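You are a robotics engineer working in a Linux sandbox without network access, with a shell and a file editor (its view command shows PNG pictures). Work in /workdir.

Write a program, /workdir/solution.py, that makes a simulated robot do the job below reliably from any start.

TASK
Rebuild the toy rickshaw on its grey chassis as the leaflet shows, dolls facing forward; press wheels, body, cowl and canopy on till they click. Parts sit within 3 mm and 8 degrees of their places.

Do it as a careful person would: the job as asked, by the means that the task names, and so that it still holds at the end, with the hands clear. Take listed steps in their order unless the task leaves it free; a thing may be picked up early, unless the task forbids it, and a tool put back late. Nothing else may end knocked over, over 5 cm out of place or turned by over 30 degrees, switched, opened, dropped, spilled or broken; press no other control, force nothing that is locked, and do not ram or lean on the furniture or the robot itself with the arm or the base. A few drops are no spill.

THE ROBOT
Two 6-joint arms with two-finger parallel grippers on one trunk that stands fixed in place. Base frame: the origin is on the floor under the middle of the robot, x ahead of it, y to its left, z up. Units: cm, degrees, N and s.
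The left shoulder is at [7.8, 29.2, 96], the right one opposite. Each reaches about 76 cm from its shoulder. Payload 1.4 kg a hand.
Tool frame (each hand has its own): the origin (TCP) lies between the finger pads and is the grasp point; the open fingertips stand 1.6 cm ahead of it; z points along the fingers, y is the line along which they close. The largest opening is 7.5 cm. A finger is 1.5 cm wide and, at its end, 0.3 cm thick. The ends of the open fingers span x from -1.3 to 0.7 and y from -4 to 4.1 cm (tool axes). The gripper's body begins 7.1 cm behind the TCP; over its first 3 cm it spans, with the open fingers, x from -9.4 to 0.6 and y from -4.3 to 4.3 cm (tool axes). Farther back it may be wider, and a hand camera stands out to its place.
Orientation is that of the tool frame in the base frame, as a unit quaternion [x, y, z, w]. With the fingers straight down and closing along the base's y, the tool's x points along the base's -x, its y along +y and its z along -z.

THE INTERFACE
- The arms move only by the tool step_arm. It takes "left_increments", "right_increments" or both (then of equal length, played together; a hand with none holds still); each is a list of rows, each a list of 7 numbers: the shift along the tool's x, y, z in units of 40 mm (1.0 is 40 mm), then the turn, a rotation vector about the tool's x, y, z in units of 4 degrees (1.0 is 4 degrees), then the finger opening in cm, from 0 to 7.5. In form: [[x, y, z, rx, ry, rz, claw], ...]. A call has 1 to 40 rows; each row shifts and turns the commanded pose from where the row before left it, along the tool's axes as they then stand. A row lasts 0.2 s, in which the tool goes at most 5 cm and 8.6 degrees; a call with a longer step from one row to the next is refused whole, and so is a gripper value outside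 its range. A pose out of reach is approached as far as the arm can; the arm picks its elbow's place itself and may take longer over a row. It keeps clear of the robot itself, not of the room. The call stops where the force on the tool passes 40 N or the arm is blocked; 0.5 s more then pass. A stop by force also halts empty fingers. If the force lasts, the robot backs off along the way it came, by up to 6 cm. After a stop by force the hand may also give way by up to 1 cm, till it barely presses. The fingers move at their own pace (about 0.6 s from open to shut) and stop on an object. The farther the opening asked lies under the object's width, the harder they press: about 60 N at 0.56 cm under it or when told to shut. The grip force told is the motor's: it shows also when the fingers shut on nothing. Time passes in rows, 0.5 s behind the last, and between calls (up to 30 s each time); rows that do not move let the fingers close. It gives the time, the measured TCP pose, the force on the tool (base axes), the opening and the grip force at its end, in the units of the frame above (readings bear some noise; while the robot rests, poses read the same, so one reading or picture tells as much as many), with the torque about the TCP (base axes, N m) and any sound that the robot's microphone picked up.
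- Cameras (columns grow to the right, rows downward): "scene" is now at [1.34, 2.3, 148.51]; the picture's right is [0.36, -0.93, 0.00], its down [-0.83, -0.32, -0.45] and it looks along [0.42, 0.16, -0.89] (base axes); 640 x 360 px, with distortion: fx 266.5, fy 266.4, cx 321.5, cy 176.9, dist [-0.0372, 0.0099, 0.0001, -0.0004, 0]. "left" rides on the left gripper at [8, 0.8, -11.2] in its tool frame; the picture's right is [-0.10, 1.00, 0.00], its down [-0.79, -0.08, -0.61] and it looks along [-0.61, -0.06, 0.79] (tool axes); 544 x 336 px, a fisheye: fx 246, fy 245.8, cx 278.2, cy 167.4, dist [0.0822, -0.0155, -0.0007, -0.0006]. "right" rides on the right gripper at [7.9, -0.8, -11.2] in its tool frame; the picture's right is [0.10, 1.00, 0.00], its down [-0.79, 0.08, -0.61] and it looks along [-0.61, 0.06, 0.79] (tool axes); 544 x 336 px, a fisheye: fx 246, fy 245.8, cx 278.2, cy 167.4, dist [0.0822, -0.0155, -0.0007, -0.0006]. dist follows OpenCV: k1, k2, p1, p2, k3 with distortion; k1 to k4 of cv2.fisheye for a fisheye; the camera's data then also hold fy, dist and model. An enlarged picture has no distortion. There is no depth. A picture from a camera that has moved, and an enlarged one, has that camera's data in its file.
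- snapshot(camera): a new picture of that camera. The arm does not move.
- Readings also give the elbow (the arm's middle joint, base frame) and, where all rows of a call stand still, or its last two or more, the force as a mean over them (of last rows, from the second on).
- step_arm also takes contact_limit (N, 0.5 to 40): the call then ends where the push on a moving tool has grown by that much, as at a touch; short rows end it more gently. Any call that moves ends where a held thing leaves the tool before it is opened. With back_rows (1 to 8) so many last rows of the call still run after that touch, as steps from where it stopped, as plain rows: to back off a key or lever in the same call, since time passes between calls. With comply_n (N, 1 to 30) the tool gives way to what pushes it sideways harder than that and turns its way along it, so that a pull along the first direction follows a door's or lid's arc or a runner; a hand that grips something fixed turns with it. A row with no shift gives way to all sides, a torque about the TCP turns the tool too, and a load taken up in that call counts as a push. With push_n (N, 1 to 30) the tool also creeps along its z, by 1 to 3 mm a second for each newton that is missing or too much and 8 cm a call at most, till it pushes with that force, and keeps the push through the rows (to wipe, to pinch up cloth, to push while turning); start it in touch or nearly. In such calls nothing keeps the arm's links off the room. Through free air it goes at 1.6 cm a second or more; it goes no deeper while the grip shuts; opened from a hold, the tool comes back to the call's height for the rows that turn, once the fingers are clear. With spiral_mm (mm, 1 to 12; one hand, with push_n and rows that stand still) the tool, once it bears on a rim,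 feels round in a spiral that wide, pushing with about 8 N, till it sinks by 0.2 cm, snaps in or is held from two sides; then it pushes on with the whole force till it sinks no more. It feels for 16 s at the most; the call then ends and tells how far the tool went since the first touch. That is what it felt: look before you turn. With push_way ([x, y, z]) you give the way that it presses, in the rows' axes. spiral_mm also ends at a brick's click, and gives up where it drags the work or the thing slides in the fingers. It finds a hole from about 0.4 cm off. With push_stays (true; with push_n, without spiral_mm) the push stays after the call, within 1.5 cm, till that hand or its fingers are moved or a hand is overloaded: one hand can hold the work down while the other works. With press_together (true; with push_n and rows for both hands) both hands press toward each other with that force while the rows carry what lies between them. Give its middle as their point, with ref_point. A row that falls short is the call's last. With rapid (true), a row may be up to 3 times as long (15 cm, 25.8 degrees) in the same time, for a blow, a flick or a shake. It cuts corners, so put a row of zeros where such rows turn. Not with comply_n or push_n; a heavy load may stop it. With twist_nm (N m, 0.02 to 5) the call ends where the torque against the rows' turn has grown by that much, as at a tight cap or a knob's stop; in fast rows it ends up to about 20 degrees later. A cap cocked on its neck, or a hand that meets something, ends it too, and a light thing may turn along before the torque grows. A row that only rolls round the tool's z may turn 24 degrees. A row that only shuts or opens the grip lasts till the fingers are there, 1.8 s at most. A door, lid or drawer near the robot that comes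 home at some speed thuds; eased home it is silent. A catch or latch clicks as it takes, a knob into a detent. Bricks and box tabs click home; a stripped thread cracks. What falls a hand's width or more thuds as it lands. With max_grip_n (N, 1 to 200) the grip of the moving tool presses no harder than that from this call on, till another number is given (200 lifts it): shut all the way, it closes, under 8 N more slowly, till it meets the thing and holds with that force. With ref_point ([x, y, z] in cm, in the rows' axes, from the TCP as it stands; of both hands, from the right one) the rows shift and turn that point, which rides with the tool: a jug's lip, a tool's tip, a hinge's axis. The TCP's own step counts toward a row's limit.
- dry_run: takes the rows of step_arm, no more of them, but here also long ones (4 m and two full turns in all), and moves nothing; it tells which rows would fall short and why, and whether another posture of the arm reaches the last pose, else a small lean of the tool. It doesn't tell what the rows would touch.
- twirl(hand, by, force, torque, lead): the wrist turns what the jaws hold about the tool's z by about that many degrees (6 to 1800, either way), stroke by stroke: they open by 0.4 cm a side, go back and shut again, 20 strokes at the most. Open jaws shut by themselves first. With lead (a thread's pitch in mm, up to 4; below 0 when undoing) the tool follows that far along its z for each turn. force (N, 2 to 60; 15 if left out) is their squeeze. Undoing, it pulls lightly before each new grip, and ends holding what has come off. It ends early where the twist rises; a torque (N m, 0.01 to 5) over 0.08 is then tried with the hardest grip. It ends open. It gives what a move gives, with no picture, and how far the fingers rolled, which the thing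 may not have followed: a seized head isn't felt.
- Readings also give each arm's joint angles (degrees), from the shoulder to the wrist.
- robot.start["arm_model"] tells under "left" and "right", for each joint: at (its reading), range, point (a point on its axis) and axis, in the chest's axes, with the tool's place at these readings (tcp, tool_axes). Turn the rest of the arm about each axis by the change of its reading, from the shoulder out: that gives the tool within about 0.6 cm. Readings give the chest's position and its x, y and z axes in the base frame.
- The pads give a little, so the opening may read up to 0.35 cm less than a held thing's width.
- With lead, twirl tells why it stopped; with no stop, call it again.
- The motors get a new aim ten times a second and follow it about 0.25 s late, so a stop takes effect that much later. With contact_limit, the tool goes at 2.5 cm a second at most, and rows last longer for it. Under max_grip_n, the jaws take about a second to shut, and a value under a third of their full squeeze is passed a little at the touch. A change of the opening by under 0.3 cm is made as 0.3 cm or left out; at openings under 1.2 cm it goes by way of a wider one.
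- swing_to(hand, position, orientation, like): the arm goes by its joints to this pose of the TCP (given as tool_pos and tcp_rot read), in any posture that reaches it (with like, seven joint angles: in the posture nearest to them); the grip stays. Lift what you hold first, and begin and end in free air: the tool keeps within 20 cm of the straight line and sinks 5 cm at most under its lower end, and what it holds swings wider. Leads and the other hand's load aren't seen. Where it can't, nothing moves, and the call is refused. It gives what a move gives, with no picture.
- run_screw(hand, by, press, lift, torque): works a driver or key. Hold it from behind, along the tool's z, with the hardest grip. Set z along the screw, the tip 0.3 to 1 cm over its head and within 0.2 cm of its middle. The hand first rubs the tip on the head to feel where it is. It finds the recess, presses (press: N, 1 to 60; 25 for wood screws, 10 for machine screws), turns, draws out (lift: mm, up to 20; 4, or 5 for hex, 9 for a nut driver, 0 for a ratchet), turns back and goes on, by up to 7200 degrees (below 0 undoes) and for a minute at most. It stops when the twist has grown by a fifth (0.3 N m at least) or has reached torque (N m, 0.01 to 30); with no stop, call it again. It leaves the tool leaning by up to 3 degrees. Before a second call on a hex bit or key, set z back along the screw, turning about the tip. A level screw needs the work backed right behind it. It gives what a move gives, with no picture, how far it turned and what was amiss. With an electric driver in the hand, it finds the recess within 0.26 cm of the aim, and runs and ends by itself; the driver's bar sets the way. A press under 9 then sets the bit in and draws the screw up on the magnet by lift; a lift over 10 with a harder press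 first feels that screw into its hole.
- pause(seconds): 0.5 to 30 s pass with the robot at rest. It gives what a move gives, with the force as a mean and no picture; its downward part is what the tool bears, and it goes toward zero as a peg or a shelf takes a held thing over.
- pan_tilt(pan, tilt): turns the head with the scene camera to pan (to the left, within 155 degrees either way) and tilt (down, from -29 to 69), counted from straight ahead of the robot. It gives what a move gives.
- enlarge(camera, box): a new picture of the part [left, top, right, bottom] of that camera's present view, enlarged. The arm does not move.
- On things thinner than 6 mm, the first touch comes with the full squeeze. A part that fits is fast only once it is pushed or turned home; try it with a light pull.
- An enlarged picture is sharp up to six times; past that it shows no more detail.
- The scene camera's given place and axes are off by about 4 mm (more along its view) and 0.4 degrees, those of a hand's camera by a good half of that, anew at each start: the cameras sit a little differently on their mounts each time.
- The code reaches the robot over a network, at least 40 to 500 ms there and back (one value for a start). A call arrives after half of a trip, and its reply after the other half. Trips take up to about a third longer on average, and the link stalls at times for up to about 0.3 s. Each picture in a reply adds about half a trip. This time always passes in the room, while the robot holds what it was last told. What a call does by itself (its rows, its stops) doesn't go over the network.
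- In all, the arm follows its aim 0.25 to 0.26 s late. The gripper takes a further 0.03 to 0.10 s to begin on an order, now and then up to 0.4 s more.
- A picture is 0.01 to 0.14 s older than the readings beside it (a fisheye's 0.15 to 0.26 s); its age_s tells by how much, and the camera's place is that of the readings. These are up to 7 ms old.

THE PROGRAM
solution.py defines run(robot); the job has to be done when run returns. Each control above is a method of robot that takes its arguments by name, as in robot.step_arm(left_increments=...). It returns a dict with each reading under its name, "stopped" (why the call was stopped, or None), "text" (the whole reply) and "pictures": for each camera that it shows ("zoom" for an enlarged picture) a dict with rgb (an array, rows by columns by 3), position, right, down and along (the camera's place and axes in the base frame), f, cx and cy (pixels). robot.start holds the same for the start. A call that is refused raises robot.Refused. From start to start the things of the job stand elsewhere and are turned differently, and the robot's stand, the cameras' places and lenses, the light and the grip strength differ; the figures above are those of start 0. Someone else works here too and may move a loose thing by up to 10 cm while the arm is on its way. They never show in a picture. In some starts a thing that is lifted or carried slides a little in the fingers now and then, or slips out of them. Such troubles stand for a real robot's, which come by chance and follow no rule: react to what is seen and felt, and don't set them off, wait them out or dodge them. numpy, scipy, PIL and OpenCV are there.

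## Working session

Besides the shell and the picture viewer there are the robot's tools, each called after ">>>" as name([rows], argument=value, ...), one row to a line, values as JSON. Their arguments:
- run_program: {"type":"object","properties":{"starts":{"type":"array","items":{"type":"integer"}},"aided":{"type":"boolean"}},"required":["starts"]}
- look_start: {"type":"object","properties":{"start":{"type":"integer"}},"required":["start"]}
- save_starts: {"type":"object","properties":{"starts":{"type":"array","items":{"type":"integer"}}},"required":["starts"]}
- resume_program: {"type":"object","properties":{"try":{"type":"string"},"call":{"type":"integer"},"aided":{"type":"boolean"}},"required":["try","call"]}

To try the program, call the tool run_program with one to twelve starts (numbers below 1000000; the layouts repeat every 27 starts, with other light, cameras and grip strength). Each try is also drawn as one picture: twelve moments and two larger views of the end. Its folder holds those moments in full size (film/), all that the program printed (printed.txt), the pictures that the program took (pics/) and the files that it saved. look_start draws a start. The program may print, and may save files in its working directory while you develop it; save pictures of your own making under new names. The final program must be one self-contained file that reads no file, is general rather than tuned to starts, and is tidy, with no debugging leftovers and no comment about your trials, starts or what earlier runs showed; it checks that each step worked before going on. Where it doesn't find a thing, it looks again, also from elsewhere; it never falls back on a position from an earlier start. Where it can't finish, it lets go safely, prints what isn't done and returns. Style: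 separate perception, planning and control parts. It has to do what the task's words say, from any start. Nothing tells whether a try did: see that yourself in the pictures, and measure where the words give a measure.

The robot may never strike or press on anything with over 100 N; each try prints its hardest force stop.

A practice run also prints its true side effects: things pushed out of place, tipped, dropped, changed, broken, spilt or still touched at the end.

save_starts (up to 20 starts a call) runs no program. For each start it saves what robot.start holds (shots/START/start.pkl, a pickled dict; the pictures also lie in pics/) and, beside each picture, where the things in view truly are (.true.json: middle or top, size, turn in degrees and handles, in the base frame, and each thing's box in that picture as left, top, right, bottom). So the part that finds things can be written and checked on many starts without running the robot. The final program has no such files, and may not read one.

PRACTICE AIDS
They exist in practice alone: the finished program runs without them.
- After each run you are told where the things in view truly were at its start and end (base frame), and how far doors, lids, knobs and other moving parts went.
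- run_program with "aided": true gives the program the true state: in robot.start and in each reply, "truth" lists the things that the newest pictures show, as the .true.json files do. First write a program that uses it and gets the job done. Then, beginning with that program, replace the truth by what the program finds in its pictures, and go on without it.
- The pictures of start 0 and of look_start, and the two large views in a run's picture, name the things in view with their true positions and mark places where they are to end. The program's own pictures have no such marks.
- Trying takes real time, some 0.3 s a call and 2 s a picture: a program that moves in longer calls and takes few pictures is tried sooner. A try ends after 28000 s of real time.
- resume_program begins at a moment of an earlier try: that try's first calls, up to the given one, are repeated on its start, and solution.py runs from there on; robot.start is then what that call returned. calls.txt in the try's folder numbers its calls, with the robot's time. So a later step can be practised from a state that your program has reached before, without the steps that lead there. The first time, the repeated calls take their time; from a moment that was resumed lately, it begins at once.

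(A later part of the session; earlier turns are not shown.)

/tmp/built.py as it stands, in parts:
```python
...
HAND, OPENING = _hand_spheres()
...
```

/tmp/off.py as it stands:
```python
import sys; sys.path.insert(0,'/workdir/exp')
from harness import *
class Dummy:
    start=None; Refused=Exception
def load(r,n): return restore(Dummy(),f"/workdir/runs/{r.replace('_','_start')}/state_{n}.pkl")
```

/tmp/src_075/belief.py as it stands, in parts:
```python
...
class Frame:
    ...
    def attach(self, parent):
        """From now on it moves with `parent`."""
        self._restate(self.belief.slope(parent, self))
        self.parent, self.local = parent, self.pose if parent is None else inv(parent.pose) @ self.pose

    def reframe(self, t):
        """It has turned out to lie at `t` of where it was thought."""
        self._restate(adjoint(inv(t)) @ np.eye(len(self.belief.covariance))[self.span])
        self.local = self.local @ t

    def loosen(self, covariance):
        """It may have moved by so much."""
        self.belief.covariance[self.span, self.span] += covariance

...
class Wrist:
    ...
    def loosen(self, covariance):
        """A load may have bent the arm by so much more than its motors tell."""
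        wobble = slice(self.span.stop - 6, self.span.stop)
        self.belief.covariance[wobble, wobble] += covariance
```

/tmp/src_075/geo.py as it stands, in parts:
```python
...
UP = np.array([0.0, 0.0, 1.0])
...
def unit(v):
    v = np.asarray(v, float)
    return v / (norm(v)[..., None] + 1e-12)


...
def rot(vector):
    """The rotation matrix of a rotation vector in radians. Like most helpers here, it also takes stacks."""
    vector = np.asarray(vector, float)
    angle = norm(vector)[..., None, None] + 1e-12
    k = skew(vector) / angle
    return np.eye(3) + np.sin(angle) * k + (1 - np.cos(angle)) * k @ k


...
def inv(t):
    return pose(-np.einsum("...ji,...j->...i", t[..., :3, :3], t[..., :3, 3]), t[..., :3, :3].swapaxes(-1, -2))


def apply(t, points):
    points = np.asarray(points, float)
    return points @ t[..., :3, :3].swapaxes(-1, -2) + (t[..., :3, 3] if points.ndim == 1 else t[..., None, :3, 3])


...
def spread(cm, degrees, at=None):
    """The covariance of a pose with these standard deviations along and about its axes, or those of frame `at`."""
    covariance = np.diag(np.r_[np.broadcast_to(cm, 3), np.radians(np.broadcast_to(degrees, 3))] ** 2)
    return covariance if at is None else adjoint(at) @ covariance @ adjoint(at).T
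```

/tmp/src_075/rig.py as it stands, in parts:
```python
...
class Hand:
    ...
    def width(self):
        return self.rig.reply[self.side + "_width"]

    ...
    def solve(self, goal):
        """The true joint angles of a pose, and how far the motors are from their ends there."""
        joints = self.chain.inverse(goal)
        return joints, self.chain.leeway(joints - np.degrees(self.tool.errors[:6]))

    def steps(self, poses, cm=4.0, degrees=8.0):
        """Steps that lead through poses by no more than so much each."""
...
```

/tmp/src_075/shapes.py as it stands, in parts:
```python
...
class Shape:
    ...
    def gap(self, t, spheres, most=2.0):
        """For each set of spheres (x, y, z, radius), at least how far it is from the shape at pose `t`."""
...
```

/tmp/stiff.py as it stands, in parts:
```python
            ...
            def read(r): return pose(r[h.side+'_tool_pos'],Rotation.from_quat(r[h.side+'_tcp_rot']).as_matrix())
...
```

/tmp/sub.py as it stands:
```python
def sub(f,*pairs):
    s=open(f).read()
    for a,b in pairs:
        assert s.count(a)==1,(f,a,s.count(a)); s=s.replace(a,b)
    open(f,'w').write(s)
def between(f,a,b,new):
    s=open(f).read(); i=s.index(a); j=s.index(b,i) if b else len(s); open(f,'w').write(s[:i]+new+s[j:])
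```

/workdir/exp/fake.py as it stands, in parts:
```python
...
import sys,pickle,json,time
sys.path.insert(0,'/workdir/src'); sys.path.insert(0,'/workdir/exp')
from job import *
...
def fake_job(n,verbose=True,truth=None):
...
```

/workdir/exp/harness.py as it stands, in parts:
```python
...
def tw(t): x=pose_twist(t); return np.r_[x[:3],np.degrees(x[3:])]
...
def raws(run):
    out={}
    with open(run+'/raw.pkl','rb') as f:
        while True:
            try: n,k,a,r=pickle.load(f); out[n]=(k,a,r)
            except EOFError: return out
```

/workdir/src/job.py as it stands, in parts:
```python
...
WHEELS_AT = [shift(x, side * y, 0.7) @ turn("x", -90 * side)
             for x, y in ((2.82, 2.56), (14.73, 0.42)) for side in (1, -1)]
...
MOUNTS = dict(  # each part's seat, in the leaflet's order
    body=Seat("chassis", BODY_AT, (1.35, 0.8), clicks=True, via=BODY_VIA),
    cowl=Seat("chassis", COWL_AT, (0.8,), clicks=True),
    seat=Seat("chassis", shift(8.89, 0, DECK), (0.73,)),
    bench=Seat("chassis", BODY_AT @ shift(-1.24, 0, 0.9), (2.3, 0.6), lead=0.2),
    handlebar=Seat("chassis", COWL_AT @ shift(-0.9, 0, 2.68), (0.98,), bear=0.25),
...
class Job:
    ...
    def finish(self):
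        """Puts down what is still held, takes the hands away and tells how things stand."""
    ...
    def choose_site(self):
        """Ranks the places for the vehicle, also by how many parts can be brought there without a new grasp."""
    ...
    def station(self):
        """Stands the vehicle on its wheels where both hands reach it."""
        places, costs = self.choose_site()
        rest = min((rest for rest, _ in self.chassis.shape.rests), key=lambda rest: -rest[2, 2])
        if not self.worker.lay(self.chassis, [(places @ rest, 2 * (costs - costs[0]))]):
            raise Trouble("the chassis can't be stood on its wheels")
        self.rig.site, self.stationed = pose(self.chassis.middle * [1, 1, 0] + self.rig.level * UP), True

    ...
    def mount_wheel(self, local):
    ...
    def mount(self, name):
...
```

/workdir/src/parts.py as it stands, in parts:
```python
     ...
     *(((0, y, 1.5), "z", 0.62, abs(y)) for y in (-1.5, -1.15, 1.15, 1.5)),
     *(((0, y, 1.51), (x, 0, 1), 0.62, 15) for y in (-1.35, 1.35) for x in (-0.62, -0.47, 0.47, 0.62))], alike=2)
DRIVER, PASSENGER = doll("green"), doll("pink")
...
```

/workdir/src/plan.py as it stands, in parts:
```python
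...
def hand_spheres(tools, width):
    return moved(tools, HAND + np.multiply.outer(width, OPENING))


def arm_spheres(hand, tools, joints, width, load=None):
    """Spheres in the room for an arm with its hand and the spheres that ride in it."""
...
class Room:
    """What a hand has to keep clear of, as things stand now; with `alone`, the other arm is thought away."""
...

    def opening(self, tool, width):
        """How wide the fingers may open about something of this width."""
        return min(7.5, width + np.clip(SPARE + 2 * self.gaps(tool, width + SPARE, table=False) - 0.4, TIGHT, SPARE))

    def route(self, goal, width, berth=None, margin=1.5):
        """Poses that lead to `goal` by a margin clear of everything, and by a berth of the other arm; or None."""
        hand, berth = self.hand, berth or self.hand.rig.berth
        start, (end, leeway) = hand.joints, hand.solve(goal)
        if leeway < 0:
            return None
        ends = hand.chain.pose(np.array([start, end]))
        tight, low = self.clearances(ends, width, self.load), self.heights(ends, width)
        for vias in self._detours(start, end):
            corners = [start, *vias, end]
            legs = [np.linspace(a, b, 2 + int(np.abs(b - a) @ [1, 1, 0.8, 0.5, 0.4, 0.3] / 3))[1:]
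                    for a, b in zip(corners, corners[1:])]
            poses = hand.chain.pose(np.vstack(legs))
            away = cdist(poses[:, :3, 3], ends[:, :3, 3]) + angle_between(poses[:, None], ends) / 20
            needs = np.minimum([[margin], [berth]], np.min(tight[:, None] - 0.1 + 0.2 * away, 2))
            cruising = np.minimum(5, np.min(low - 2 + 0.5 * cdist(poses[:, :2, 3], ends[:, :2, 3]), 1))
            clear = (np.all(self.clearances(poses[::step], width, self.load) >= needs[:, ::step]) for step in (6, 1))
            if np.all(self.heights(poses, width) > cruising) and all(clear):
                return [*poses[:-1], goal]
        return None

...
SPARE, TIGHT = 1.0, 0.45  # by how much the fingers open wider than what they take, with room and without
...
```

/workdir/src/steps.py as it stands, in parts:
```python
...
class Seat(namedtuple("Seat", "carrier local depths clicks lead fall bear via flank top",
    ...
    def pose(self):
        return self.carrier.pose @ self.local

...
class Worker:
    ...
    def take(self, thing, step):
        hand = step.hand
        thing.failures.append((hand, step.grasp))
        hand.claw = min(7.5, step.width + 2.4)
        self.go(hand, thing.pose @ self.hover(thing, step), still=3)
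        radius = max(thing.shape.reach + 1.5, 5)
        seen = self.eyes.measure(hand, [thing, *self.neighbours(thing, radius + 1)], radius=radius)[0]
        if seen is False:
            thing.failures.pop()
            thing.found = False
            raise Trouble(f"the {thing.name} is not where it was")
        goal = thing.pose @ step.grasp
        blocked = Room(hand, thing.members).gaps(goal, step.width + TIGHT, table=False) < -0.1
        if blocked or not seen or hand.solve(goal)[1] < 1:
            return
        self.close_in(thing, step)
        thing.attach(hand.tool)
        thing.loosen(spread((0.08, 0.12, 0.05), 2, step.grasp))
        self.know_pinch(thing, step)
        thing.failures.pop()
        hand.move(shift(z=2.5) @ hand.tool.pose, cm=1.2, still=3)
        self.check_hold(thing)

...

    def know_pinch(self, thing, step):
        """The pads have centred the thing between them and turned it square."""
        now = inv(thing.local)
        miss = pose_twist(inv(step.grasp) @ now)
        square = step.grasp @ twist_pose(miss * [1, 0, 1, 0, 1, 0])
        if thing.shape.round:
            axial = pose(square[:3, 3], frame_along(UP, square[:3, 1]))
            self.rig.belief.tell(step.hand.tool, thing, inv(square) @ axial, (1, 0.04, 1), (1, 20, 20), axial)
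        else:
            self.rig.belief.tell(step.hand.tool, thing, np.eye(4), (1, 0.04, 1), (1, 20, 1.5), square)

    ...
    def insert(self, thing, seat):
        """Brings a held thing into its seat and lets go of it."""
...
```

View /tmp/a.png

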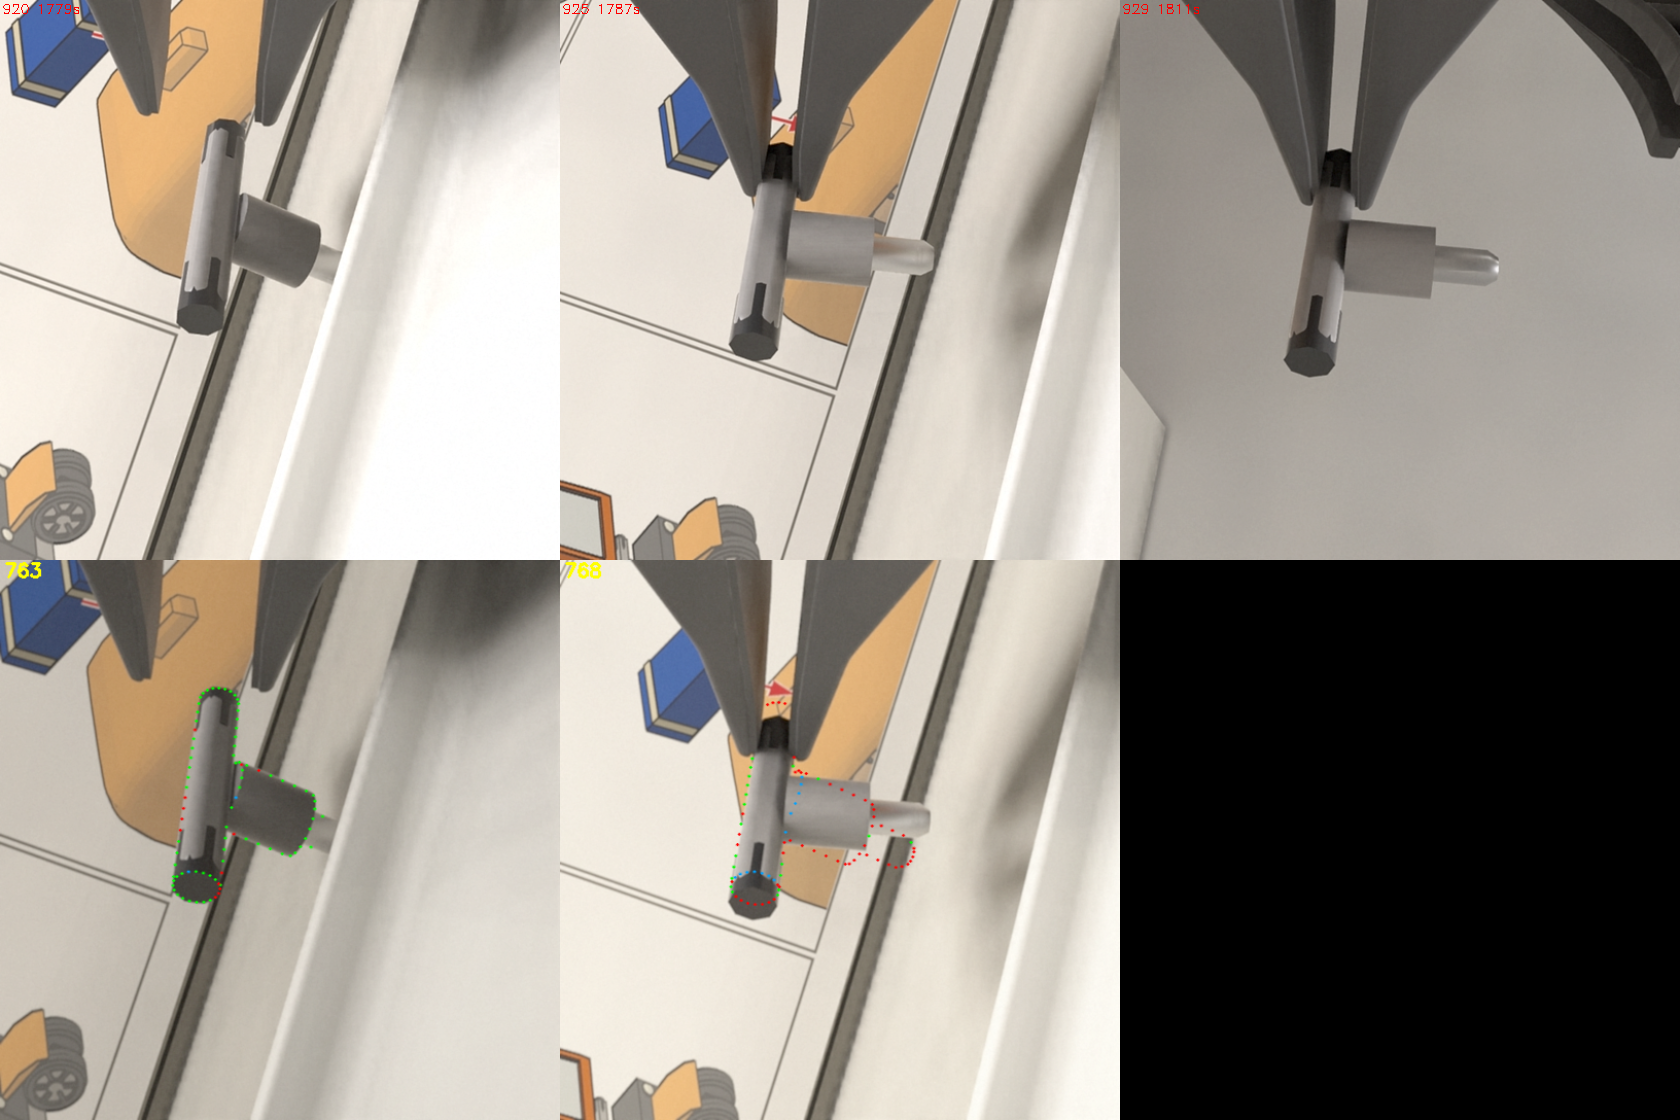

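```bash
cd /workdir && cat > /tmp/p6.py <<'EOF'
exec(open('/tmp/off.py').read())
job=load('077_75',702); rig=job.rig; th=job.parts['handlebar']; h,g=th.failures[-1]; tool=th.pose@g
for w in (1.07,1.62):
    sp=arm_spheres(h,tool,h.solve(tool)[0],w)
    for o in rig.things:
        if o.found and o is not th:
            G=o.shape.gap(o.pose,sp[:,None])
            if G.min()<1: print(w,o.name,G.min().round(2),'sphere',(HAND[G.argmin()] if G.argmin()<len(HAND) else 'link'))
import harness
R=harness.raws('/workdir/runs/077_start75')
def P(r): return pose(r['right_tool_pos'],Rotation.from_quat(r['right_tcp_rot']).as_matrix())
ref=P(R[700][2])
for n in range(693,702):
    k,a,r=R[n]
    if 'right_tool_pos' in r: print(n,k,harness.tw(inv(ref)@P(r)),r['right_contact_force'],r['right_width'],np.round(r['right_joint angles']))
EOF
python /tmp/p6.py
```

```text
1.07 canopy -0.05 sphere [-0.5  4.2 -7.9  1.9]
1.07 tray 0.33 sphere [-1.36  0.23  0.2   0.23]
1.62 canopy -0.05 sphere [-0.5  4.2 -7.9  1.9]
1.62 tray 0.07 sphere [-1.36  0.23  0.2   0.23]
693 step_arm [-0.04 -0.2  -1.85  0.54  0.43 -0.33] [-1.1, 0.2, 0.8] 1.13 [ 23.  77.   0.  55. -12.  87. -96.]
695 step_arm [ 0.02 -0.16  0.08  0.32 -0.16 -0.24] [-1.7, -0.8, 0.4] 1.13 [ 23.  84.   0.  41.  -6.  87. -96.]
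696 step_arm [-0.05  0.14  0.11  0.08 -0.31 -0.23] [0.5, 0.7, 0.2] 1.13 [ 23.  84.   0.  42.  -6.  87. -96.]
697 step_arm [-0.05  0.18  0.08  0.05 -0.26 -0.14] [1.9, 0.7, -0.6] 1.13 [ 23.  84.   0.  42.  -6.  87. -96.]
698 step_arm [ 0.06 -0.25 -0.05  0.05  0.09 -0.05] [-0.7, -0.1, -0.2] 1.13 [ 23.  84.   0.  41.  -5.  87. -96.]
699 step_arm [-0.04  0.01  0.    0.    0.    0.  ] [0.4, 0.0, -0.7] 1.13 [ 23.  84.   0.  42.  -6.  87. -96.]
700 step_arm [0. 0. 0. 0. 0. 0.] [-0.4, -0.4, -0.5] 0.0 [ 23.  84.   0.  42.  -6.  87. -96.]
701 step_arm [ 0.02 -0.01 -0.    0.    0.    0.  ] [-0.5, 0.0, 0.2] 1.1 [ 23.  84.   0.  42.  -6.  87. -96.]
```

```bash
cd /workdir && cat > /tmp/e.py <<'EOF'
exec(open('/tmp/sub.py').read())
between('src/plan.py','    def opening(','    def route(','''    def opening(self, tool, width):
        """How wide the fingers may open about something of this width."""
        widths = np.minimum(7.5, width + np.linspace(SPARE, TIGHT, 12))
        gaps = self.gaps(np.tile(tool, (len(widths), 1, 1)), widths, table=False)
        return widths[np.argmax(gaps > min(0.2, gaps.max() - 0.02))]

''')
sub('src/parts.py',("(x, 0, 1), 0.62, 15)","(x, 0, 1), 0.74, 15)"))
sub('src/steps.py',("""        thing.attach(hand.tool)
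        thing.loosen(spread((0.08, 0.12, 0.05), 2, step.grasp))
""","""        thing.attach(hand.tool)
        step = self.allow_for_roll(thing, step)
        thing.loosen(spread((0.08, 0.12, 0.05), 2, step.grasp))
"""),
("""    def know_pinch(self""",'''    def allow_for_roll(self, thing, step):
        """A bar that is pinched aslant rolls till its flats meet the pads; gives the step with the grasp as it ends."""
        closing, pivot = step.grasp[:3, 1], pose(apply(step.grasp, 1.2 * UP))
        if thing.shape.round or np.abs(closing).max() > 0.99:
            return step
        roll = pivot @ pose(axes=rot(np.cross(unit(closing * (np.abs(closing) > 0.7)), closing))) @ inv(pivot)
        thing.reframe(roll)
        thing.loosen(spread(0.15, 4, pivot))
        return step._replace(grasp=inv(roll) @ step.grasp)

    def know_pinch(self'''))
EOF
python /tmp/e.py; grep -n "def reframe" -A8 src/belief.py; grep -n "opening(" src/*.py; cat /tmp/dry.py; cat exp/fk.sh
```

```text
93:    def reframe(self, t):
94-        """It has turned out to lie at `t` of where it was thought."""
95-        self._restate(adjoint(inv(t)) @ np.eye(len(self.belief.covariance))[self.span])
96-        self.local = self.local @ t
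97-
98-    def loosen(self, covariance):
99-        """It may have moved by so much."""
100-        self.belief.covariance[self.span, self.span] += covariance
101-
src/plan.py:119:    def opening(self, tool, width):
src/steps.py:177:        hand.claw = opening = Room(hand, thing.members, alone=True).opening(thing.pose @ step.grasp, step.width)
src/steps.py:268:        hand.grip(Room(hand, thing.members, alone=True).opening(hand.tool.pose, hand.width + PAD_GIVE))
import sys; sys.path.insert(0,'/workdir')
import solution
class Rb:
    start={}; Refused=KeyError
    def __getattr__(s,k): 
        def f(**a): print('LIVE',k); raise SystemExit
        return f
solution.run(Rb())
cd /workdir
(OMP_NUM_THREADS=1 python exp/fake.py q 0 1 2 3 4 5 6 7 8 > /tmp/f1.txt 2>&1 &  OMP_NUM_THREADS=1 python exp/fake.py q 9 10 11 12 13 14 15 16 > /tmp/f2.txt 2>&1; wait); cat /tmp/f1.txt /tmp/f2.txt | sed 's/tL:wheel tL:wheel tL:wheel tL:wheel/4W/; s/chassis/ch/g; s/handlebar/hb/g; s/passenger/pas/g; s/suitcase/su/g; s/canopy/can/g; s/driver/drv/g'
```

```bash
cd /workdir && cat > /tmp/e.py <<'EOF'
exec(open('/tmp/sub.py').read())
between('src/plan.py','    def opening(','    def route(','''    def opening(self, tool, width):
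        """How wide the fingers may open about something of this width, and not come too near a thing by that."""
        widths = np.minimum(7.5, width + np.linspace(SPARE, TIGHT, 12))
        gaps = np.min([shape.gap(t, hand_spheres(tool, widths)[:, :, None]) for shape, t in self.placed], 0)
        return widths[np.argmax(np.all(gaps > np.minimum(0.2, gaps[-1] - 0.04), 1))]

''')
EOF
python /tmp/e.py; grep -n "def gap" -A22 src/shapes.py | tail -26; cat > /tmp/p6.py <<'EOF'
exec(open('/tmp/off.py').read())
import time
job=load('077_75',702); rig=job.rig; th=job.parts['handlebar']; h,g=th.failures[-1]; tool=th.pose@g
t=time.time(); print(Room(h,[th],alone=True).opening(tool,.74),time.time()-t)
EOF
python /tmp/p6.py
cat > /tmp/p7.py <<'EOF'
import sys; sys.path.insert(0,'/workdir/exp')
from fake import *
o=Room.opening; L=[]
def opening(s,tool,width):
    new=o(s,tool,width); old=min(7.5, width + np.clip(SPARE + 2 * s.gaps(tool, width + SPARE, table=False) - 0.4, TIGHT, SPARE))
    if abs(new-old)>.06: print(f'   w {width:.2f} old +{old-width:.2f} new +{new-width:.2f}',job.log[-1])
    return new
Room.opening=opening
for n in map(int,sys.argv[1:]):
    robot,job=fake_job(n,False); job.choose_site()
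    try:
        for w in WHEELS_AT: job.mount_wheel(w)
        job.station()
        for m in MOUNTS: job.mount(m)
        job.finish()
    except Trouble as e: print('TROUBLE',e)
    print(n,' '.join(job.log).replace('chassis','ch').replace('tL:wheel','W'),flush=True)
EOF
export OMP_NUM_THREADS=1; (python /tmp/p7.py 21 0 1 2 3 4 5 6 7 8 9 10 11 > /tmp/f1.txt 2>&1 & python /tmp/p7.py 12 13 14 15 16 17 18 19 20 22 23 24 25 26 > /tmp/f2.txt 2>&1; wait); cat /tmp/f1.txt /tmp/f2.txt | grep -c "is built"; cat /tmp/f1.txt /tmp/f2.txt | grep -v "is built" | sed 's/handlebar/hb/g; s/passenger/pas/g; s/suitcase/su/g; s/canopy/can/g; s/driver/drv/g' | cut -c1-260
```

```text
143:    def gap(self, t, spheres, most=2.0):
144-        """For each set of spheres (x, y, z, radius), at least how far it is from the shape at pose `t`."""
145-        points, radii = (spheres[..., :3] - t[:3, 3]) @ t[:3, :3], spheres[..., 3]
146-        gaps = norm(np.maximum(np.abs(points - self.middle) - (self.high - self.middle), 0)) - radii
147-        near = gaps < most
148-        if near.any():
149-            exact = self._heights(points[near]).min(0) - radii[near]
150-            gaps[near] = np.where(gaps[near] > -radii[near], np.maximum(gaps[near], exact), exact)
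151-        return np.minimum(gaps.min(-1), most)
152-
153-    @functools.cached_property
154-    def skin(self):
155-        """Some points of the surface, as spheres."""
156-        points = np.vstack([self.point[::1 + len(self.point) // 110], self.corners[::1 + len(self.corners) // 40]])
157-        return np.column_stack([points, np.zeros(len(points))])
158-
159-    @functools.cached_property
160-    def main_colours(self):
161-        """The colours that cover much of it, the chief one first."""
162-        colours, kinds = np.unique(self.colours, axis=0, return_inverse=True)
163-        areas = np.bincount(kinds.ravel(), [hull.area for hull in self.hulls])
164-        chief = (areas > 0.2 * areas.max()) & (colours.min(1) < 150)
165-        return np.array([colours[n] for n in np.argsort(-areas) if chief[n]])
1.3399999999999999 0.0072863101959228516
27
   w 2.40 old +0.81 new +1.00 tL:cowl
21 tL:ch pL:ch tR:ch W W pR:ch tR:ch W W pR:ch tL:ch pL:ch tL:body tL:cowl pL:cowl tL:cowl tL:seat pL:seat tL:seat tL:bench tR:can pR:can tR:drv pR:drv tR:hb pR:hb tR:hb tL:drv tL:pas pL:pas tL:pas tL:can pL:can tL:can tR:su pR:su tL:su
   w 2.98 old +0.92 new +1.00 tL:seat
   w 3.40 old +0.77 new +0.70 tR:hb
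   w 0.98 old +0.64 new +1.00 hL:hb
   w 1.78 old +0.95 new +0.80 tR:drv
0 tR:ch W W pR:ch tR:ch W W pR:ch tL:body tL:cowl tL:seat tL:bench tR:hb hL:hb tR:drv pR:drv tR:drv tL:pas tR:can tR:su
   w 0.98 old +0.64 new +1.00 hL:hb
1 tR:ch W W pR:ch tR:ch W W pR:ch tL:body tR:cowl tR:seat tL:bench tR:hb pR:hb tR:hb hL:hb tR:drv pR:drv tL:drv tL:pas pL:pas tR:pas tR:can tR:su
   w 0.98 old +0.62 new +1.00 tR:hb
   w 1.78 old +0.83 new +1.00 tR:drv
2 tL:ch pL:ch tR:ch W W pR:ch tR:ch W W pR:ch tL:ch pL:ch tL:body tL:cowl tL:seat tL:bench tR:hb tR:drv tL:pas tR:can tR:su
   w 1.78 old +0.49 new +0.60 tL:pas
3 tR:ch W W pR:ch tR:ch W W pR:ch tL:ch pL:ch tL:body tR:cowl pR:cowl tL:cowl tR:seat tL:bench tR:hb tR:drv pR:drv tL:drv tL:pas tR:can tR:su
   w 2.98 old +0.92 new +1.00 tL:seat
   w 3.40 old +0.92 new +1.00 tR:hb
4 tL:ch pL:ch tR:ch W W pR:ch tR:ch W W pR:ch tL:ch pL:ch tL:body tL:cowl tL:seat tL:bench tR:hb tR:drv tL:pas tR:can tL:su
   w 0.62 old +0.88 new +1.00 tR:hb
   w 2.60 old +0.86 new +0.95 tL:su
5 tR:ch W W pR:ch tR:ch W W pR:ch tL:ch pL:ch tL:body tL:cowl pL:cowl tL:cowl tR:seat tL:bench tR:hb pR:hb tR:hb tR:drv tL:pas pL:pas tL:pas tR:can pR:can tL:can tL:su
   w 1.78 old +0.75 new +0.60 tR:drv
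6 tR:ch W W pR:ch tR:ch W W pR:ch tL:body tR:cowl tR:seat tL:bench tR:hb hL:hb tR:drv tL:pas tR:can tR:su pR:su tL:su
7 tR:ch W W pR:ch tR:ch W W pR:ch tL:body tR:cowl tR:seat tL:bench tR:hb tR:drv tL:pas tR:can pR:can tR:can tR:su
8 tL:ch pL:ch tR:ch W W pR:ch tR:ch W W pR:ch tL:ch pL:ch tL:body tL:cowl tR:seat tL:bench tR:hb tR:drv tL:pas tR:can tR:su pR:su tL:su
9 tL:ch pL:ch tR:ch W W pR:ch tR:ch W W pR:ch tL:body tR:cowl tR:seat tL:bench tR:hb tR:drv tL:pas tR:can tR:su
10 tL:ch pL:ch tR:ch W W pR:ch tR:ch W W pR:ch tL:body tR:cowl tR:seat tL:bench tR:hb tR:drv tL:pas tR:can tR:su
11 tL:ch pL:ch tR:ch W W pR:ch tR:ch W W pR:ch tL:body tR:cowl tR:seat tL:bench tR:hb tR:drv pR:drv tR:drv tL:pas tR:can tR:su
   w 0.98 old +0.68 new +1.00 tR:hb
12 tL:ch pL:ch tR:ch W W pR:ch tR:ch W W pR:ch tL:body tR:cowl tR:seat tL:bench tR:hb tR:drv tL:pas tR:can tR:su
13 tR:ch W W pR:ch tR:ch W W pR:ch tL:body tR:cowl tR:seat tL:bench tR:hb tR:drv tL:pas tR:can tR:su
   w 0.62 old +0.79 new +1.00 tR:hb
   w 1.78 old +0.49 new +0.60 tL:pas
14 tR:ch W W pR:ch tR:ch W W pR:ch tL:body tR:cowl tR:seat tL:bench tR:can pR:can tR:hb pR:hb tR:hb tR:drv tL:pas tR:can tR:su
15 tL:ch pL:ch tR:ch W W pR:ch tR:ch W W pR:ch tL:ch pL:ch tL:body tL:cowl pL:cowl tL:cowl tR:seat tL:bench tR:hb tR:drv pR:drv tL:drv tL:pas pL:pas tL:pas tR:can pR:can tL:can tR:su
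   w 3.40 old +0.77 new +0.65 tR:hb
   w 0.98 old +0.68 new +1.00 hL:hb
   w 1.78 old +0.71 new +0.60 tL:drv
16 tR:ch W W pR:ch tR:ch W W pR:ch tL:body tR:cowl tR:seat tL:bench tR:hb hL:hb tL:drv tL:pas tR:can tR:su
   w 2.98 old +0.92 new +1.00 tL:seat
   w 3.40 old +0.75 new +1.00 tR:hb
17 tL:ch pL:ch tR:ch W W pR:ch tR:ch W W pR:ch tL:ch pL:ch tL:body tL:cowl tL:seat tL:bench tR:hb tR:drv tL:pas tR:can tR:su
18 tL:ch pL:ch tR:ch W W pR:ch tR:ch W W pR:ch tL:body tR:cowl tR:seat tL:bench tR:hb tR:drv tL:pas tR:can tR:su
19 tR:ch W W pR:ch tR:ch W W pR:ch tL:body tR:cowl tR:seat tL:bench tR:hb tR:drv tL:pas tR:can tR:su
   w 0.62 old +0.77 new +1.00 tL:hb
   w 1.78 old +0.73 new +1.00 tL:pas
20 tL:ch pL:ch tR:ch W W pR:ch tR:ch W W pR:ch tL:ch pL:ch tL:body tL:cowl tL:seat tL:bench tL:hb pL:hb tR:hb tL:drv tL:pas pL:pas tL:pas tR:can pR:can tL:can tL:su
22 tR:ch W W pR:ch tR:ch W W pR:ch tL:body tR:cowl tR:seat tL:bench tR:hb tR:drv tL:pas tR:can tR:su
23 tL:ch pL:ch tR:ch W W pR:ch tR:ch W W pR:ch tL:body tR:cowl tR:seat tL:bench tR:hb tR:drv pR:drv tR:drv tL:pas tR:can tL:su
24 tR:ch W W pR:ch tR:ch W W pR:ch tL:body tR:cowl tR:seat tL:bench tR:hb tR:drv pR:drv tL:drv tL:pas tR:can pR:can tR:can tR:su
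   w 2.98 old +0.92 new +1.00 tR:seat
   w 0.98 old +0.92 new +1.00 tR:hb
   w 3.40 old +0.93 new +1.00 tR:hb
25 tL:ch pL:ch tR:ch W W pR:ch tR:ch W W pR:ch tL:body tR:cowl tR:seat tL:bench tR:hb pR:hb tR:hb tR:drv tL:pas tR:can tR:su
26 tR:ch W W pR:ch tR:ch W W pR:ch tL:body tR:cowl tR:seat tL:bench tR:hb tR:drv tL:pas pL:pas tR:pas tR:can tR:su
```

```bash
cd /workdir && python exp/build.py /workdir/solution.py | tail -5; python -c "import ast;ast.parse(open('solution.py').read())"; python -c "import solution; print(solution.run)"; awk 'length>120' solution.py | wc -l; cp solution.py /tmp/built_078.py; rm -rf /tmp/src_078; cp -r src /tmp/src_078; diff /tmp/built_075.py solution.py | grep -c '^[<>]'; df -h /workdir | tail -1
```

```text
UNDEFINED roll top
UNDEFINED n top
UNDEFINED dip top
UNDEFINED azimuth top
unused []
<function run at 0x7f220857a3e0>
0
72
/dev/vda        252G   17G   66G  20% /
```

>>> run_program(starts=[300,303,306,309,318])

```text
start 300: the program ran to its end; ended at 1306 s after 871 calls; force stops 0; side effects: none; picture: runs/078_start300/film.png
truly, at the start (base frame, cm): rickshaw chassis middle [49.1, 14.7, 75.0], turned 33.0 degrees; rear bench middle [63.5, 39.2, 76.4], turned -92.0 degrees; passenger doll middle [63.3, 31.2, 76.4], turned -92.0 degrees; driver seat middle [52.4, -7.9, 76.0], turned -93.0 degrees; driver doll middle [72.4, -21.3, 76.0], turned -57.0 degrees; handlebar middle [66.4, -26.3, 75.7], turned 50.0 degrees; toy suitcase middle [49.2, -16.7, 75.2], turned -18.0 degrees; rickshaw wheel middle [53.9, 50.9, 74.9], turned -92.0 degrees; rickshaw wheel middle [53.7, 44.0, 74.9], turned -92.0 degrees; rickshaw wheel middle [53.5, 37.0, 74.9], turned -92.0 degrees; rickshaw wheel middle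 [53.3, 30.0, 74.9], turned -92.0 degrees; rear body middle [63.8, 48.8, 76.0], turned -92.0 degrees; front cowl middle [62.5, -9.7, 75.7], turned -93.0 degrees; rickshaw canopy middle [48.0, -30.9, 77.5], turned -106.0 degrees; white parts tray middle [57.0, -19.3, 74.8], turned -93.0 degrees
truly, at the end (base frame, cm): rickshaw chassis middle [50.2, 6.0, 76.0], turned -178.0 degrees; rear bench middle [55.9, 6.3, 79.1], turned -178.0 degrees; passenger doll middle [55.5, 6.3, 80.4], turned -176.0 degrees; driver seat middle [49.0, 5.9, 77.8], turned -178.0 degrees; driver doll middle [48.9, 6.0, 80.2], turned -177.0 degrees; handlebar middle [46.8, 5.9, 79.3], turned 2.0 degrees; toy suitcase middle [53.3, 6.1, 85.3], turned 2.0 degrees; rickshaw wheel middle [43.1, 6.7, 75.7], turned -178.0 degrees; rickshaw wheel middle [43.2, 4.8, 75.7], turned 2.0 degrees; rickshaw wheel middle [55.0, 3.2, 75.7], turned 2.0 degrees; rear body middle [54.3, 6.2, 77.8], turned -178.0 degrees; front cowl middle [44.7, 5.8, 77.5], turned -178.0 degrees; rickshaw canopy middle [51.5, 6.1, 82.1], turned -177.0 degrees; cream parts tray middle [59.4, 40.3, 74.7], turned -92.0 degrees; white parts tray middle [57.0, -19.3, 74.8], turned -93.0 degrees
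The rickshaw is built.

start 303: the program ran to its end; ended at 1191 s after 780 calls; force stops 0; side effects: none; picture: runs/078_start303/film.png
truly, at the start (base frame, cm): rickshaw chassis middle [34.5, 14.9, 75.0], turned 34.0 degrees; rear bench middle [50.2, 40.2, 76.4], turned -90.0 degrees; passenger doll middle [50.2, 32.2, 76.4], turned -90.0 degrees; driver seat middle [37.7, -7.4, 76.0], turned -89.0 degrees; driver doll middle [41.1, -17.8, 76.4], turned -134.0 degrees; handlebar middle [55.5, -26.0, 74.5], turned -90.0 degrees; toy suitcase middle [33.8, -30.0, 75.2], turned -92.0 degrees; rickshaw wheel middle [40.1, 51.6, 74.9], turned -90.0 degrees; rickshaw wheel middle [40.2, 44.6, 74.9], turned -90.0 degrees; rickshaw wheel middle [40.2, 37.6, 74.9], turned -90.0 degrees; rickshaw wheel middle [40.3, 30.6, 74.9], turned -90.0 degrees; rear body middle [50.1, 49.8, 76.0], turned -90.0 degrees; front cowl middle [47.9, -8.6, 75.7], turned -89.0 degrees; rickshaw canopy middle [47.4, -19.4, 77.6], turned 90.0 degrees; white parts tray middle [43.0, -18.5, 74.8], turned -89.0 degrees; cream parts tray middle [46.0, 41.2, 74.7], turned -90.0 degrees
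truly, at the end (base frame, cm): rickshaw chassis middle [35.7, 6.0, 76.0], turned 180.0 degrees; rear bench middle [41.4, 6.0, 79.1], turned 179.0 degrees; passenger doll middle [41.0, 6.0, 80.4], turned 177.0 degrees; driver seat middle [34.7, 6.0, 77.8], turned 180.0 degrees; driver doll middle [34.5, 6.0, 80.2], turned 180.0 degrees; handlebar middle [32.3, 6.1, 79.4], turned 180.0 degrees; toy suitcase middle [38.8, 6.0, 85.3], turned 179.0 degrees; rickshaw wheel middle [28.7, 7.0, 75.7], turned 0.0 degrees; rickshaw wheel middle [28.7, 5.1, 75.7], turned 0.0 degrees; rickshaw wheel middle [40.5, 9.1, 75.7], turned 180.0 degrees; rickshaw wheel middle [40.5, 2.9, 75.7], turned 0.0 degrees; rear body middle [39.9, 6.0, 77.8], turned 179.0 degrees; front cowl middle [30.2, 6.1, 77.6], turned 180.0 degrees; rickshaw canopy middle [37.1, 6.0, 82.1], turned 179.0 degrees; cream parts tray middle [46.0, 41.2, 74.7], turned -90.0 degrees; white parts tray middle [43.0, -18.5, 74.8], turned -89.0 degrees
Trying to mount wheel 1: the wheel is not where it was
Trying to mount the handlebar: the handlebar was not gripped as planned
The rickshaw is built.

start 306: the program ran to its end; ended at 1035 s after 757 calls; force stops 0; side effects: none; picture: runs/078_start306/film.png
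truly, at the start (base frame, cm): rickshaw chassis middle [50.5, 13.5, 75.0], turned 5.0 degrees; rear bench middle [53.2, 35.1, 76.4], turned -102.0 degrees; passenger doll middle [51.5, 27.3, 76.4], turned -102.0 degrees; driver seat middle [43.2, -8.4, 76.0], turned -91.0 degrees; driver doll middle [42.2, -17.6, 76.4], turned 46.0 degrees; handlebar middle [40.0, -33.0, 75.7], turned 109.0 degrees; toy suitcase middle [44.3, -26.9, 75.2], turned -46.0 degrees; rickshaw wheel middle [45.9, 48.5, 74.9], turned -102.0 degrees; rickshaw wheel middle [44.4, 41.7, 74.9], turned -102.0 degrees; rickshaw wheel middle [42.9, 34.8, 74.9], turned -102.0 degrees; rickshaw wheel middle [41.4, 28.0, 74.9], turned -102.0 degrees; rear body middle [55.3, 44.5, 76.0], turned -102.0 degrees; front cowl middle [53.4, -9.9, 75.7], turned -91.0 degrees; rickshaw canopy middle [53.6, -35.3, 77.5], turned -107.0 degrees; white parts tray middle [48.2, -19.7, 74.8], turned -91.0 degrees; cream parts tray middle [49.3, 37.0, 74.7], turned -102.0 degrees
truly, at the end (base frame, cm): rickshaw chassis middle [39.9, 4.7, 76.0], turned -176.0 degrees; rear bench middle [45.5, 5.1, 79.1], turned -176.0 degrees; passenger doll middle [45.1, 5.1, 80.4], turned -176.0 degrees; driver seat middle [38.8, 4.6, 77.8], turned -176.0 degrees; driver doll middle [38.6, 4.6, 80.2], turned -176.0 degrees; handlebar middle [36.5, 4.5, 79.4], turned -177.0 degrees; toy suitcase middle [42.9, 4.8, 85.3], turned 4.0 degrees; rickshaw wheel middle [32.8, 5.2, 75.7], turned 4.0 degrees; rickshaw wheel middle [32.9, 3.2, 75.7], turned 4.0 degrees; rickshaw wheel middle [44.4, 8.1, 75.7], turned -177.0 degrees; rickshaw wheel middle [44.8, 2.0, 75.7], turned 4.0 degrees; rear body middle [44.0, 5.0, 77.8],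 turned -176.0 degrees; front cowl middle [34.4, 4.3, 77.6], turned -176.0 degrees; rickshaw canopy middle [41.2, 4.8, 82.1], turned -176.0 degrees; cream parts tray middle [49.3, 37.0, 74.7], turned -102.0 degrees; white parts tray middle [48.2, -19.7, 74.8], turned -91.0 degrees
The rickshaw is built.

start 309: the program ran to its end; ended at 1242 s after 834 calls; force stops 0; side effects: none; picture: runs/078_start309/film.png
truly, at the start (base frame, cm): rickshaw chassis middle [52.8, 9.1, 75.0], turned 92.0 degrees; rear bench middle [54.8, 38.5, 76.4], turned -95.0 degrees; passenger doll middle [54.0, 30.5, 76.4], turned -95.0 degrees; driver seat middle [42.7, -5.4, 76.0], turned -90.0 degrees; driver doll middle [46.2, -15.3, 76.4], turned 38.0 degrees; handlebar middle [56.7, -12.0, 75.7], turned 94.0 degrees; toy suitcase middle [39.5, -30.0, 75.2], turned -178.0 degrees; rickshaw wheel middle [45.8, 50.8, 74.9], turned -95.0 degrees; rickshaw wheel middle [45.2, 43.8, 74.9], turned -95.0 degrees; rickshaw wheel middle [44.6, 36.9, 74.9], turned -95.0 degrees; rickshaw wheel middle [44.0, 29.9, 74.9], turned -95.0 degrees; rear body middle [55.6, 48.0, 76.0], turned -95.0 degrees; front cowl middle [52.9, -6.7, 75.7], turned -90.0 degrees; rickshaw canopy middle [51.5, -31.8, 77.5], turned -125.0 degrees; white parts tray middle [47.9, -16.5, 74.8], turned -90.0 degrees; cream parts tray middle [50.7, 39.8, 74.7], turned -95.0 degrees
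truly, at the end (base frame, cm): rickshaw chassis middle [41.0, 8.5, 76.0], turned -178.0 degrees; rear bench middle [46.7, 8.7, 79.1], turned -177.0 degrees; passenger doll middle [46.4, 8.6, 80.4], turned -177.0 degrees; driver seat middle [40.0, 8.4, 77.8], turned -178.0 degrees; driver doll middle [39.9, 8.4, 80.2], turned -177.0 degrees; handlebar middle [37.5, 8.3, 79.3], turned 6.0 degrees; toy suitcase middle [44.1, 8.5, 85.3], turned 2.0 degrees; rickshaw wheel middle [33.9, 9.1, 75.7], turned 2.0 degrees; rickshaw wheel middle [34.0, 7.2, 75.7], turned 3.0 degrees; rickshaw wheel middle [45.9, 5.6, 75.7], turned 2.0 degrees; rear body middle [45.2, 8.6, 77.8], turned -177.0 degrees; front cowl middle [35.5, 8.2, 77.6], turned -177.0 degrees; rickshaw canopy middle [42.4, 8.5, 82.1], turned -178.0 degrees; cream parts tray middle [50.7, 39.8, 74.7], turned -95.0 degrees; white parts tray middle [47.9, -16.5, 74.8], turned -90.0 degrees
The rickshaw is built.

start 318: the program ran to its end; ended at 1775 s after 988 calls; force stops 0; side effects: none; picture: runs/078_start318/film.png
truly, at the start (base frame, cm): rickshaw chassis middle [52.6, 20.8, 75.0], turned -176.0 degrees; rear bench middle [68.6, 42.5, 76.4], turned -95.0 degrees; passenger doll middle [67.9, 34.5, 76.4], turned -95.0 degrees; driver seat middle [57.7, -0.4, 76.0], turned -90.0 degrees; driver doll middle [66.8, -8.2, 76.4], turned 97.0 degrees; toy suitcase middle [55.4, -20.7, 75.2], turned -117.0 degrees; rickshaw wheel middle [59.8, 54.9, 74.9], turned -95.0 degrees; rickshaw wheel middle [59.1, 47.9, 74.9], turned -95.0 degrees; rickshaw wheel middle [58.4, 41.0, 74.9], turned -95.0 degrees; rickshaw wheel middle [57.8, 34.0, 74.9], turned -95.0 degrees; rear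 body middle [69.5, 52.1, 76.0], turned -95.0 degrees; front cowl middle [67.9, -1.7, 75.7], turned -90.0 degrees; rickshaw canopy middle [67.9, -17.3, 77.6], turned -90.0 degrees
truly, at the end (base frame, cm): rickshaw chassis middle [56.0, 13.4, 76.0], turned -158.0 degrees; rear bench middle [61.3, 15.5, 79.1], turned -158.0 degrees; passenger doll middle [67.9, 34.5, 76.4], turned -96.0 degrees; driver seat middle [55.0, 13.0, 77.8], turned -158.0 degrees; driver doll middle [48.6, 20.3, 76.0], turned 139.0 degrees; handlebar middle [78.1, -4.8, 74.5], turned -151.0 degrees; toy suitcase middle [55.4, -20.7, 75.2], turned -117.0 degrees; rickshaw wheel middle [49.1, 11.6, 75.7], turned -158.0 degrees; rickshaw wheel middle [49.8, 9.8, 75.7], turned 22.0 degrees; rickshaw wheel middle [59.3, 18.0, 75.7], turned 23.0 degrees; rickshaw wheel middle [61.6, 12.3, 75.7], turned -158.0 degrees; rear body middle [59.9, 14.9, 77.8], turned -158.0 degrees; front cowl middle [50.9, 11.3, 77.6], turned -158.0 degrees; rickshaw canopy middle [68.4, -17.6, 77.6], turned -92.0 degrees
Trying to mount wheel 3: the hands can't meet
Trying to stand the chassis on its wheels: the chassis slipped out of the right hand
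Trying to mount the handlebar: the handlebar was not gripped as planned
Trying to mount the handlebar: the handlebar is not where it was
Trying to mount the handlebar: no grasp of the handlebar will do
Trying to mount the handlebar: no grasp of the handlebar will do
Trying to mount the handlebar: no grasp of the handlebar will do
Trying to mount the handlebar: no grasp of the handlebar will do
Trying to mount the handlebar: no grasp of the handlebar will do
Trying to mount the handlebar: no grasp of the handlebar will do
Trying to mount the handlebar: no grasp of the handlebar will do
Trying to mount the handlebar: no grasp of the handlebar will do
Not done: mount the handlebar, mount the driver, mount the passenger, mount the canopy, mount the suitcase
```

```bash
cd /workdir; head -3 runs/078_start318/calls.txt | cut -c1-300; python exp/pc.py 078_318 8 210 730-810
```

```text
1 0.2 s enlarge
2 0.7 s enlarge
3 5.9 s step_arm
59 408 408
```

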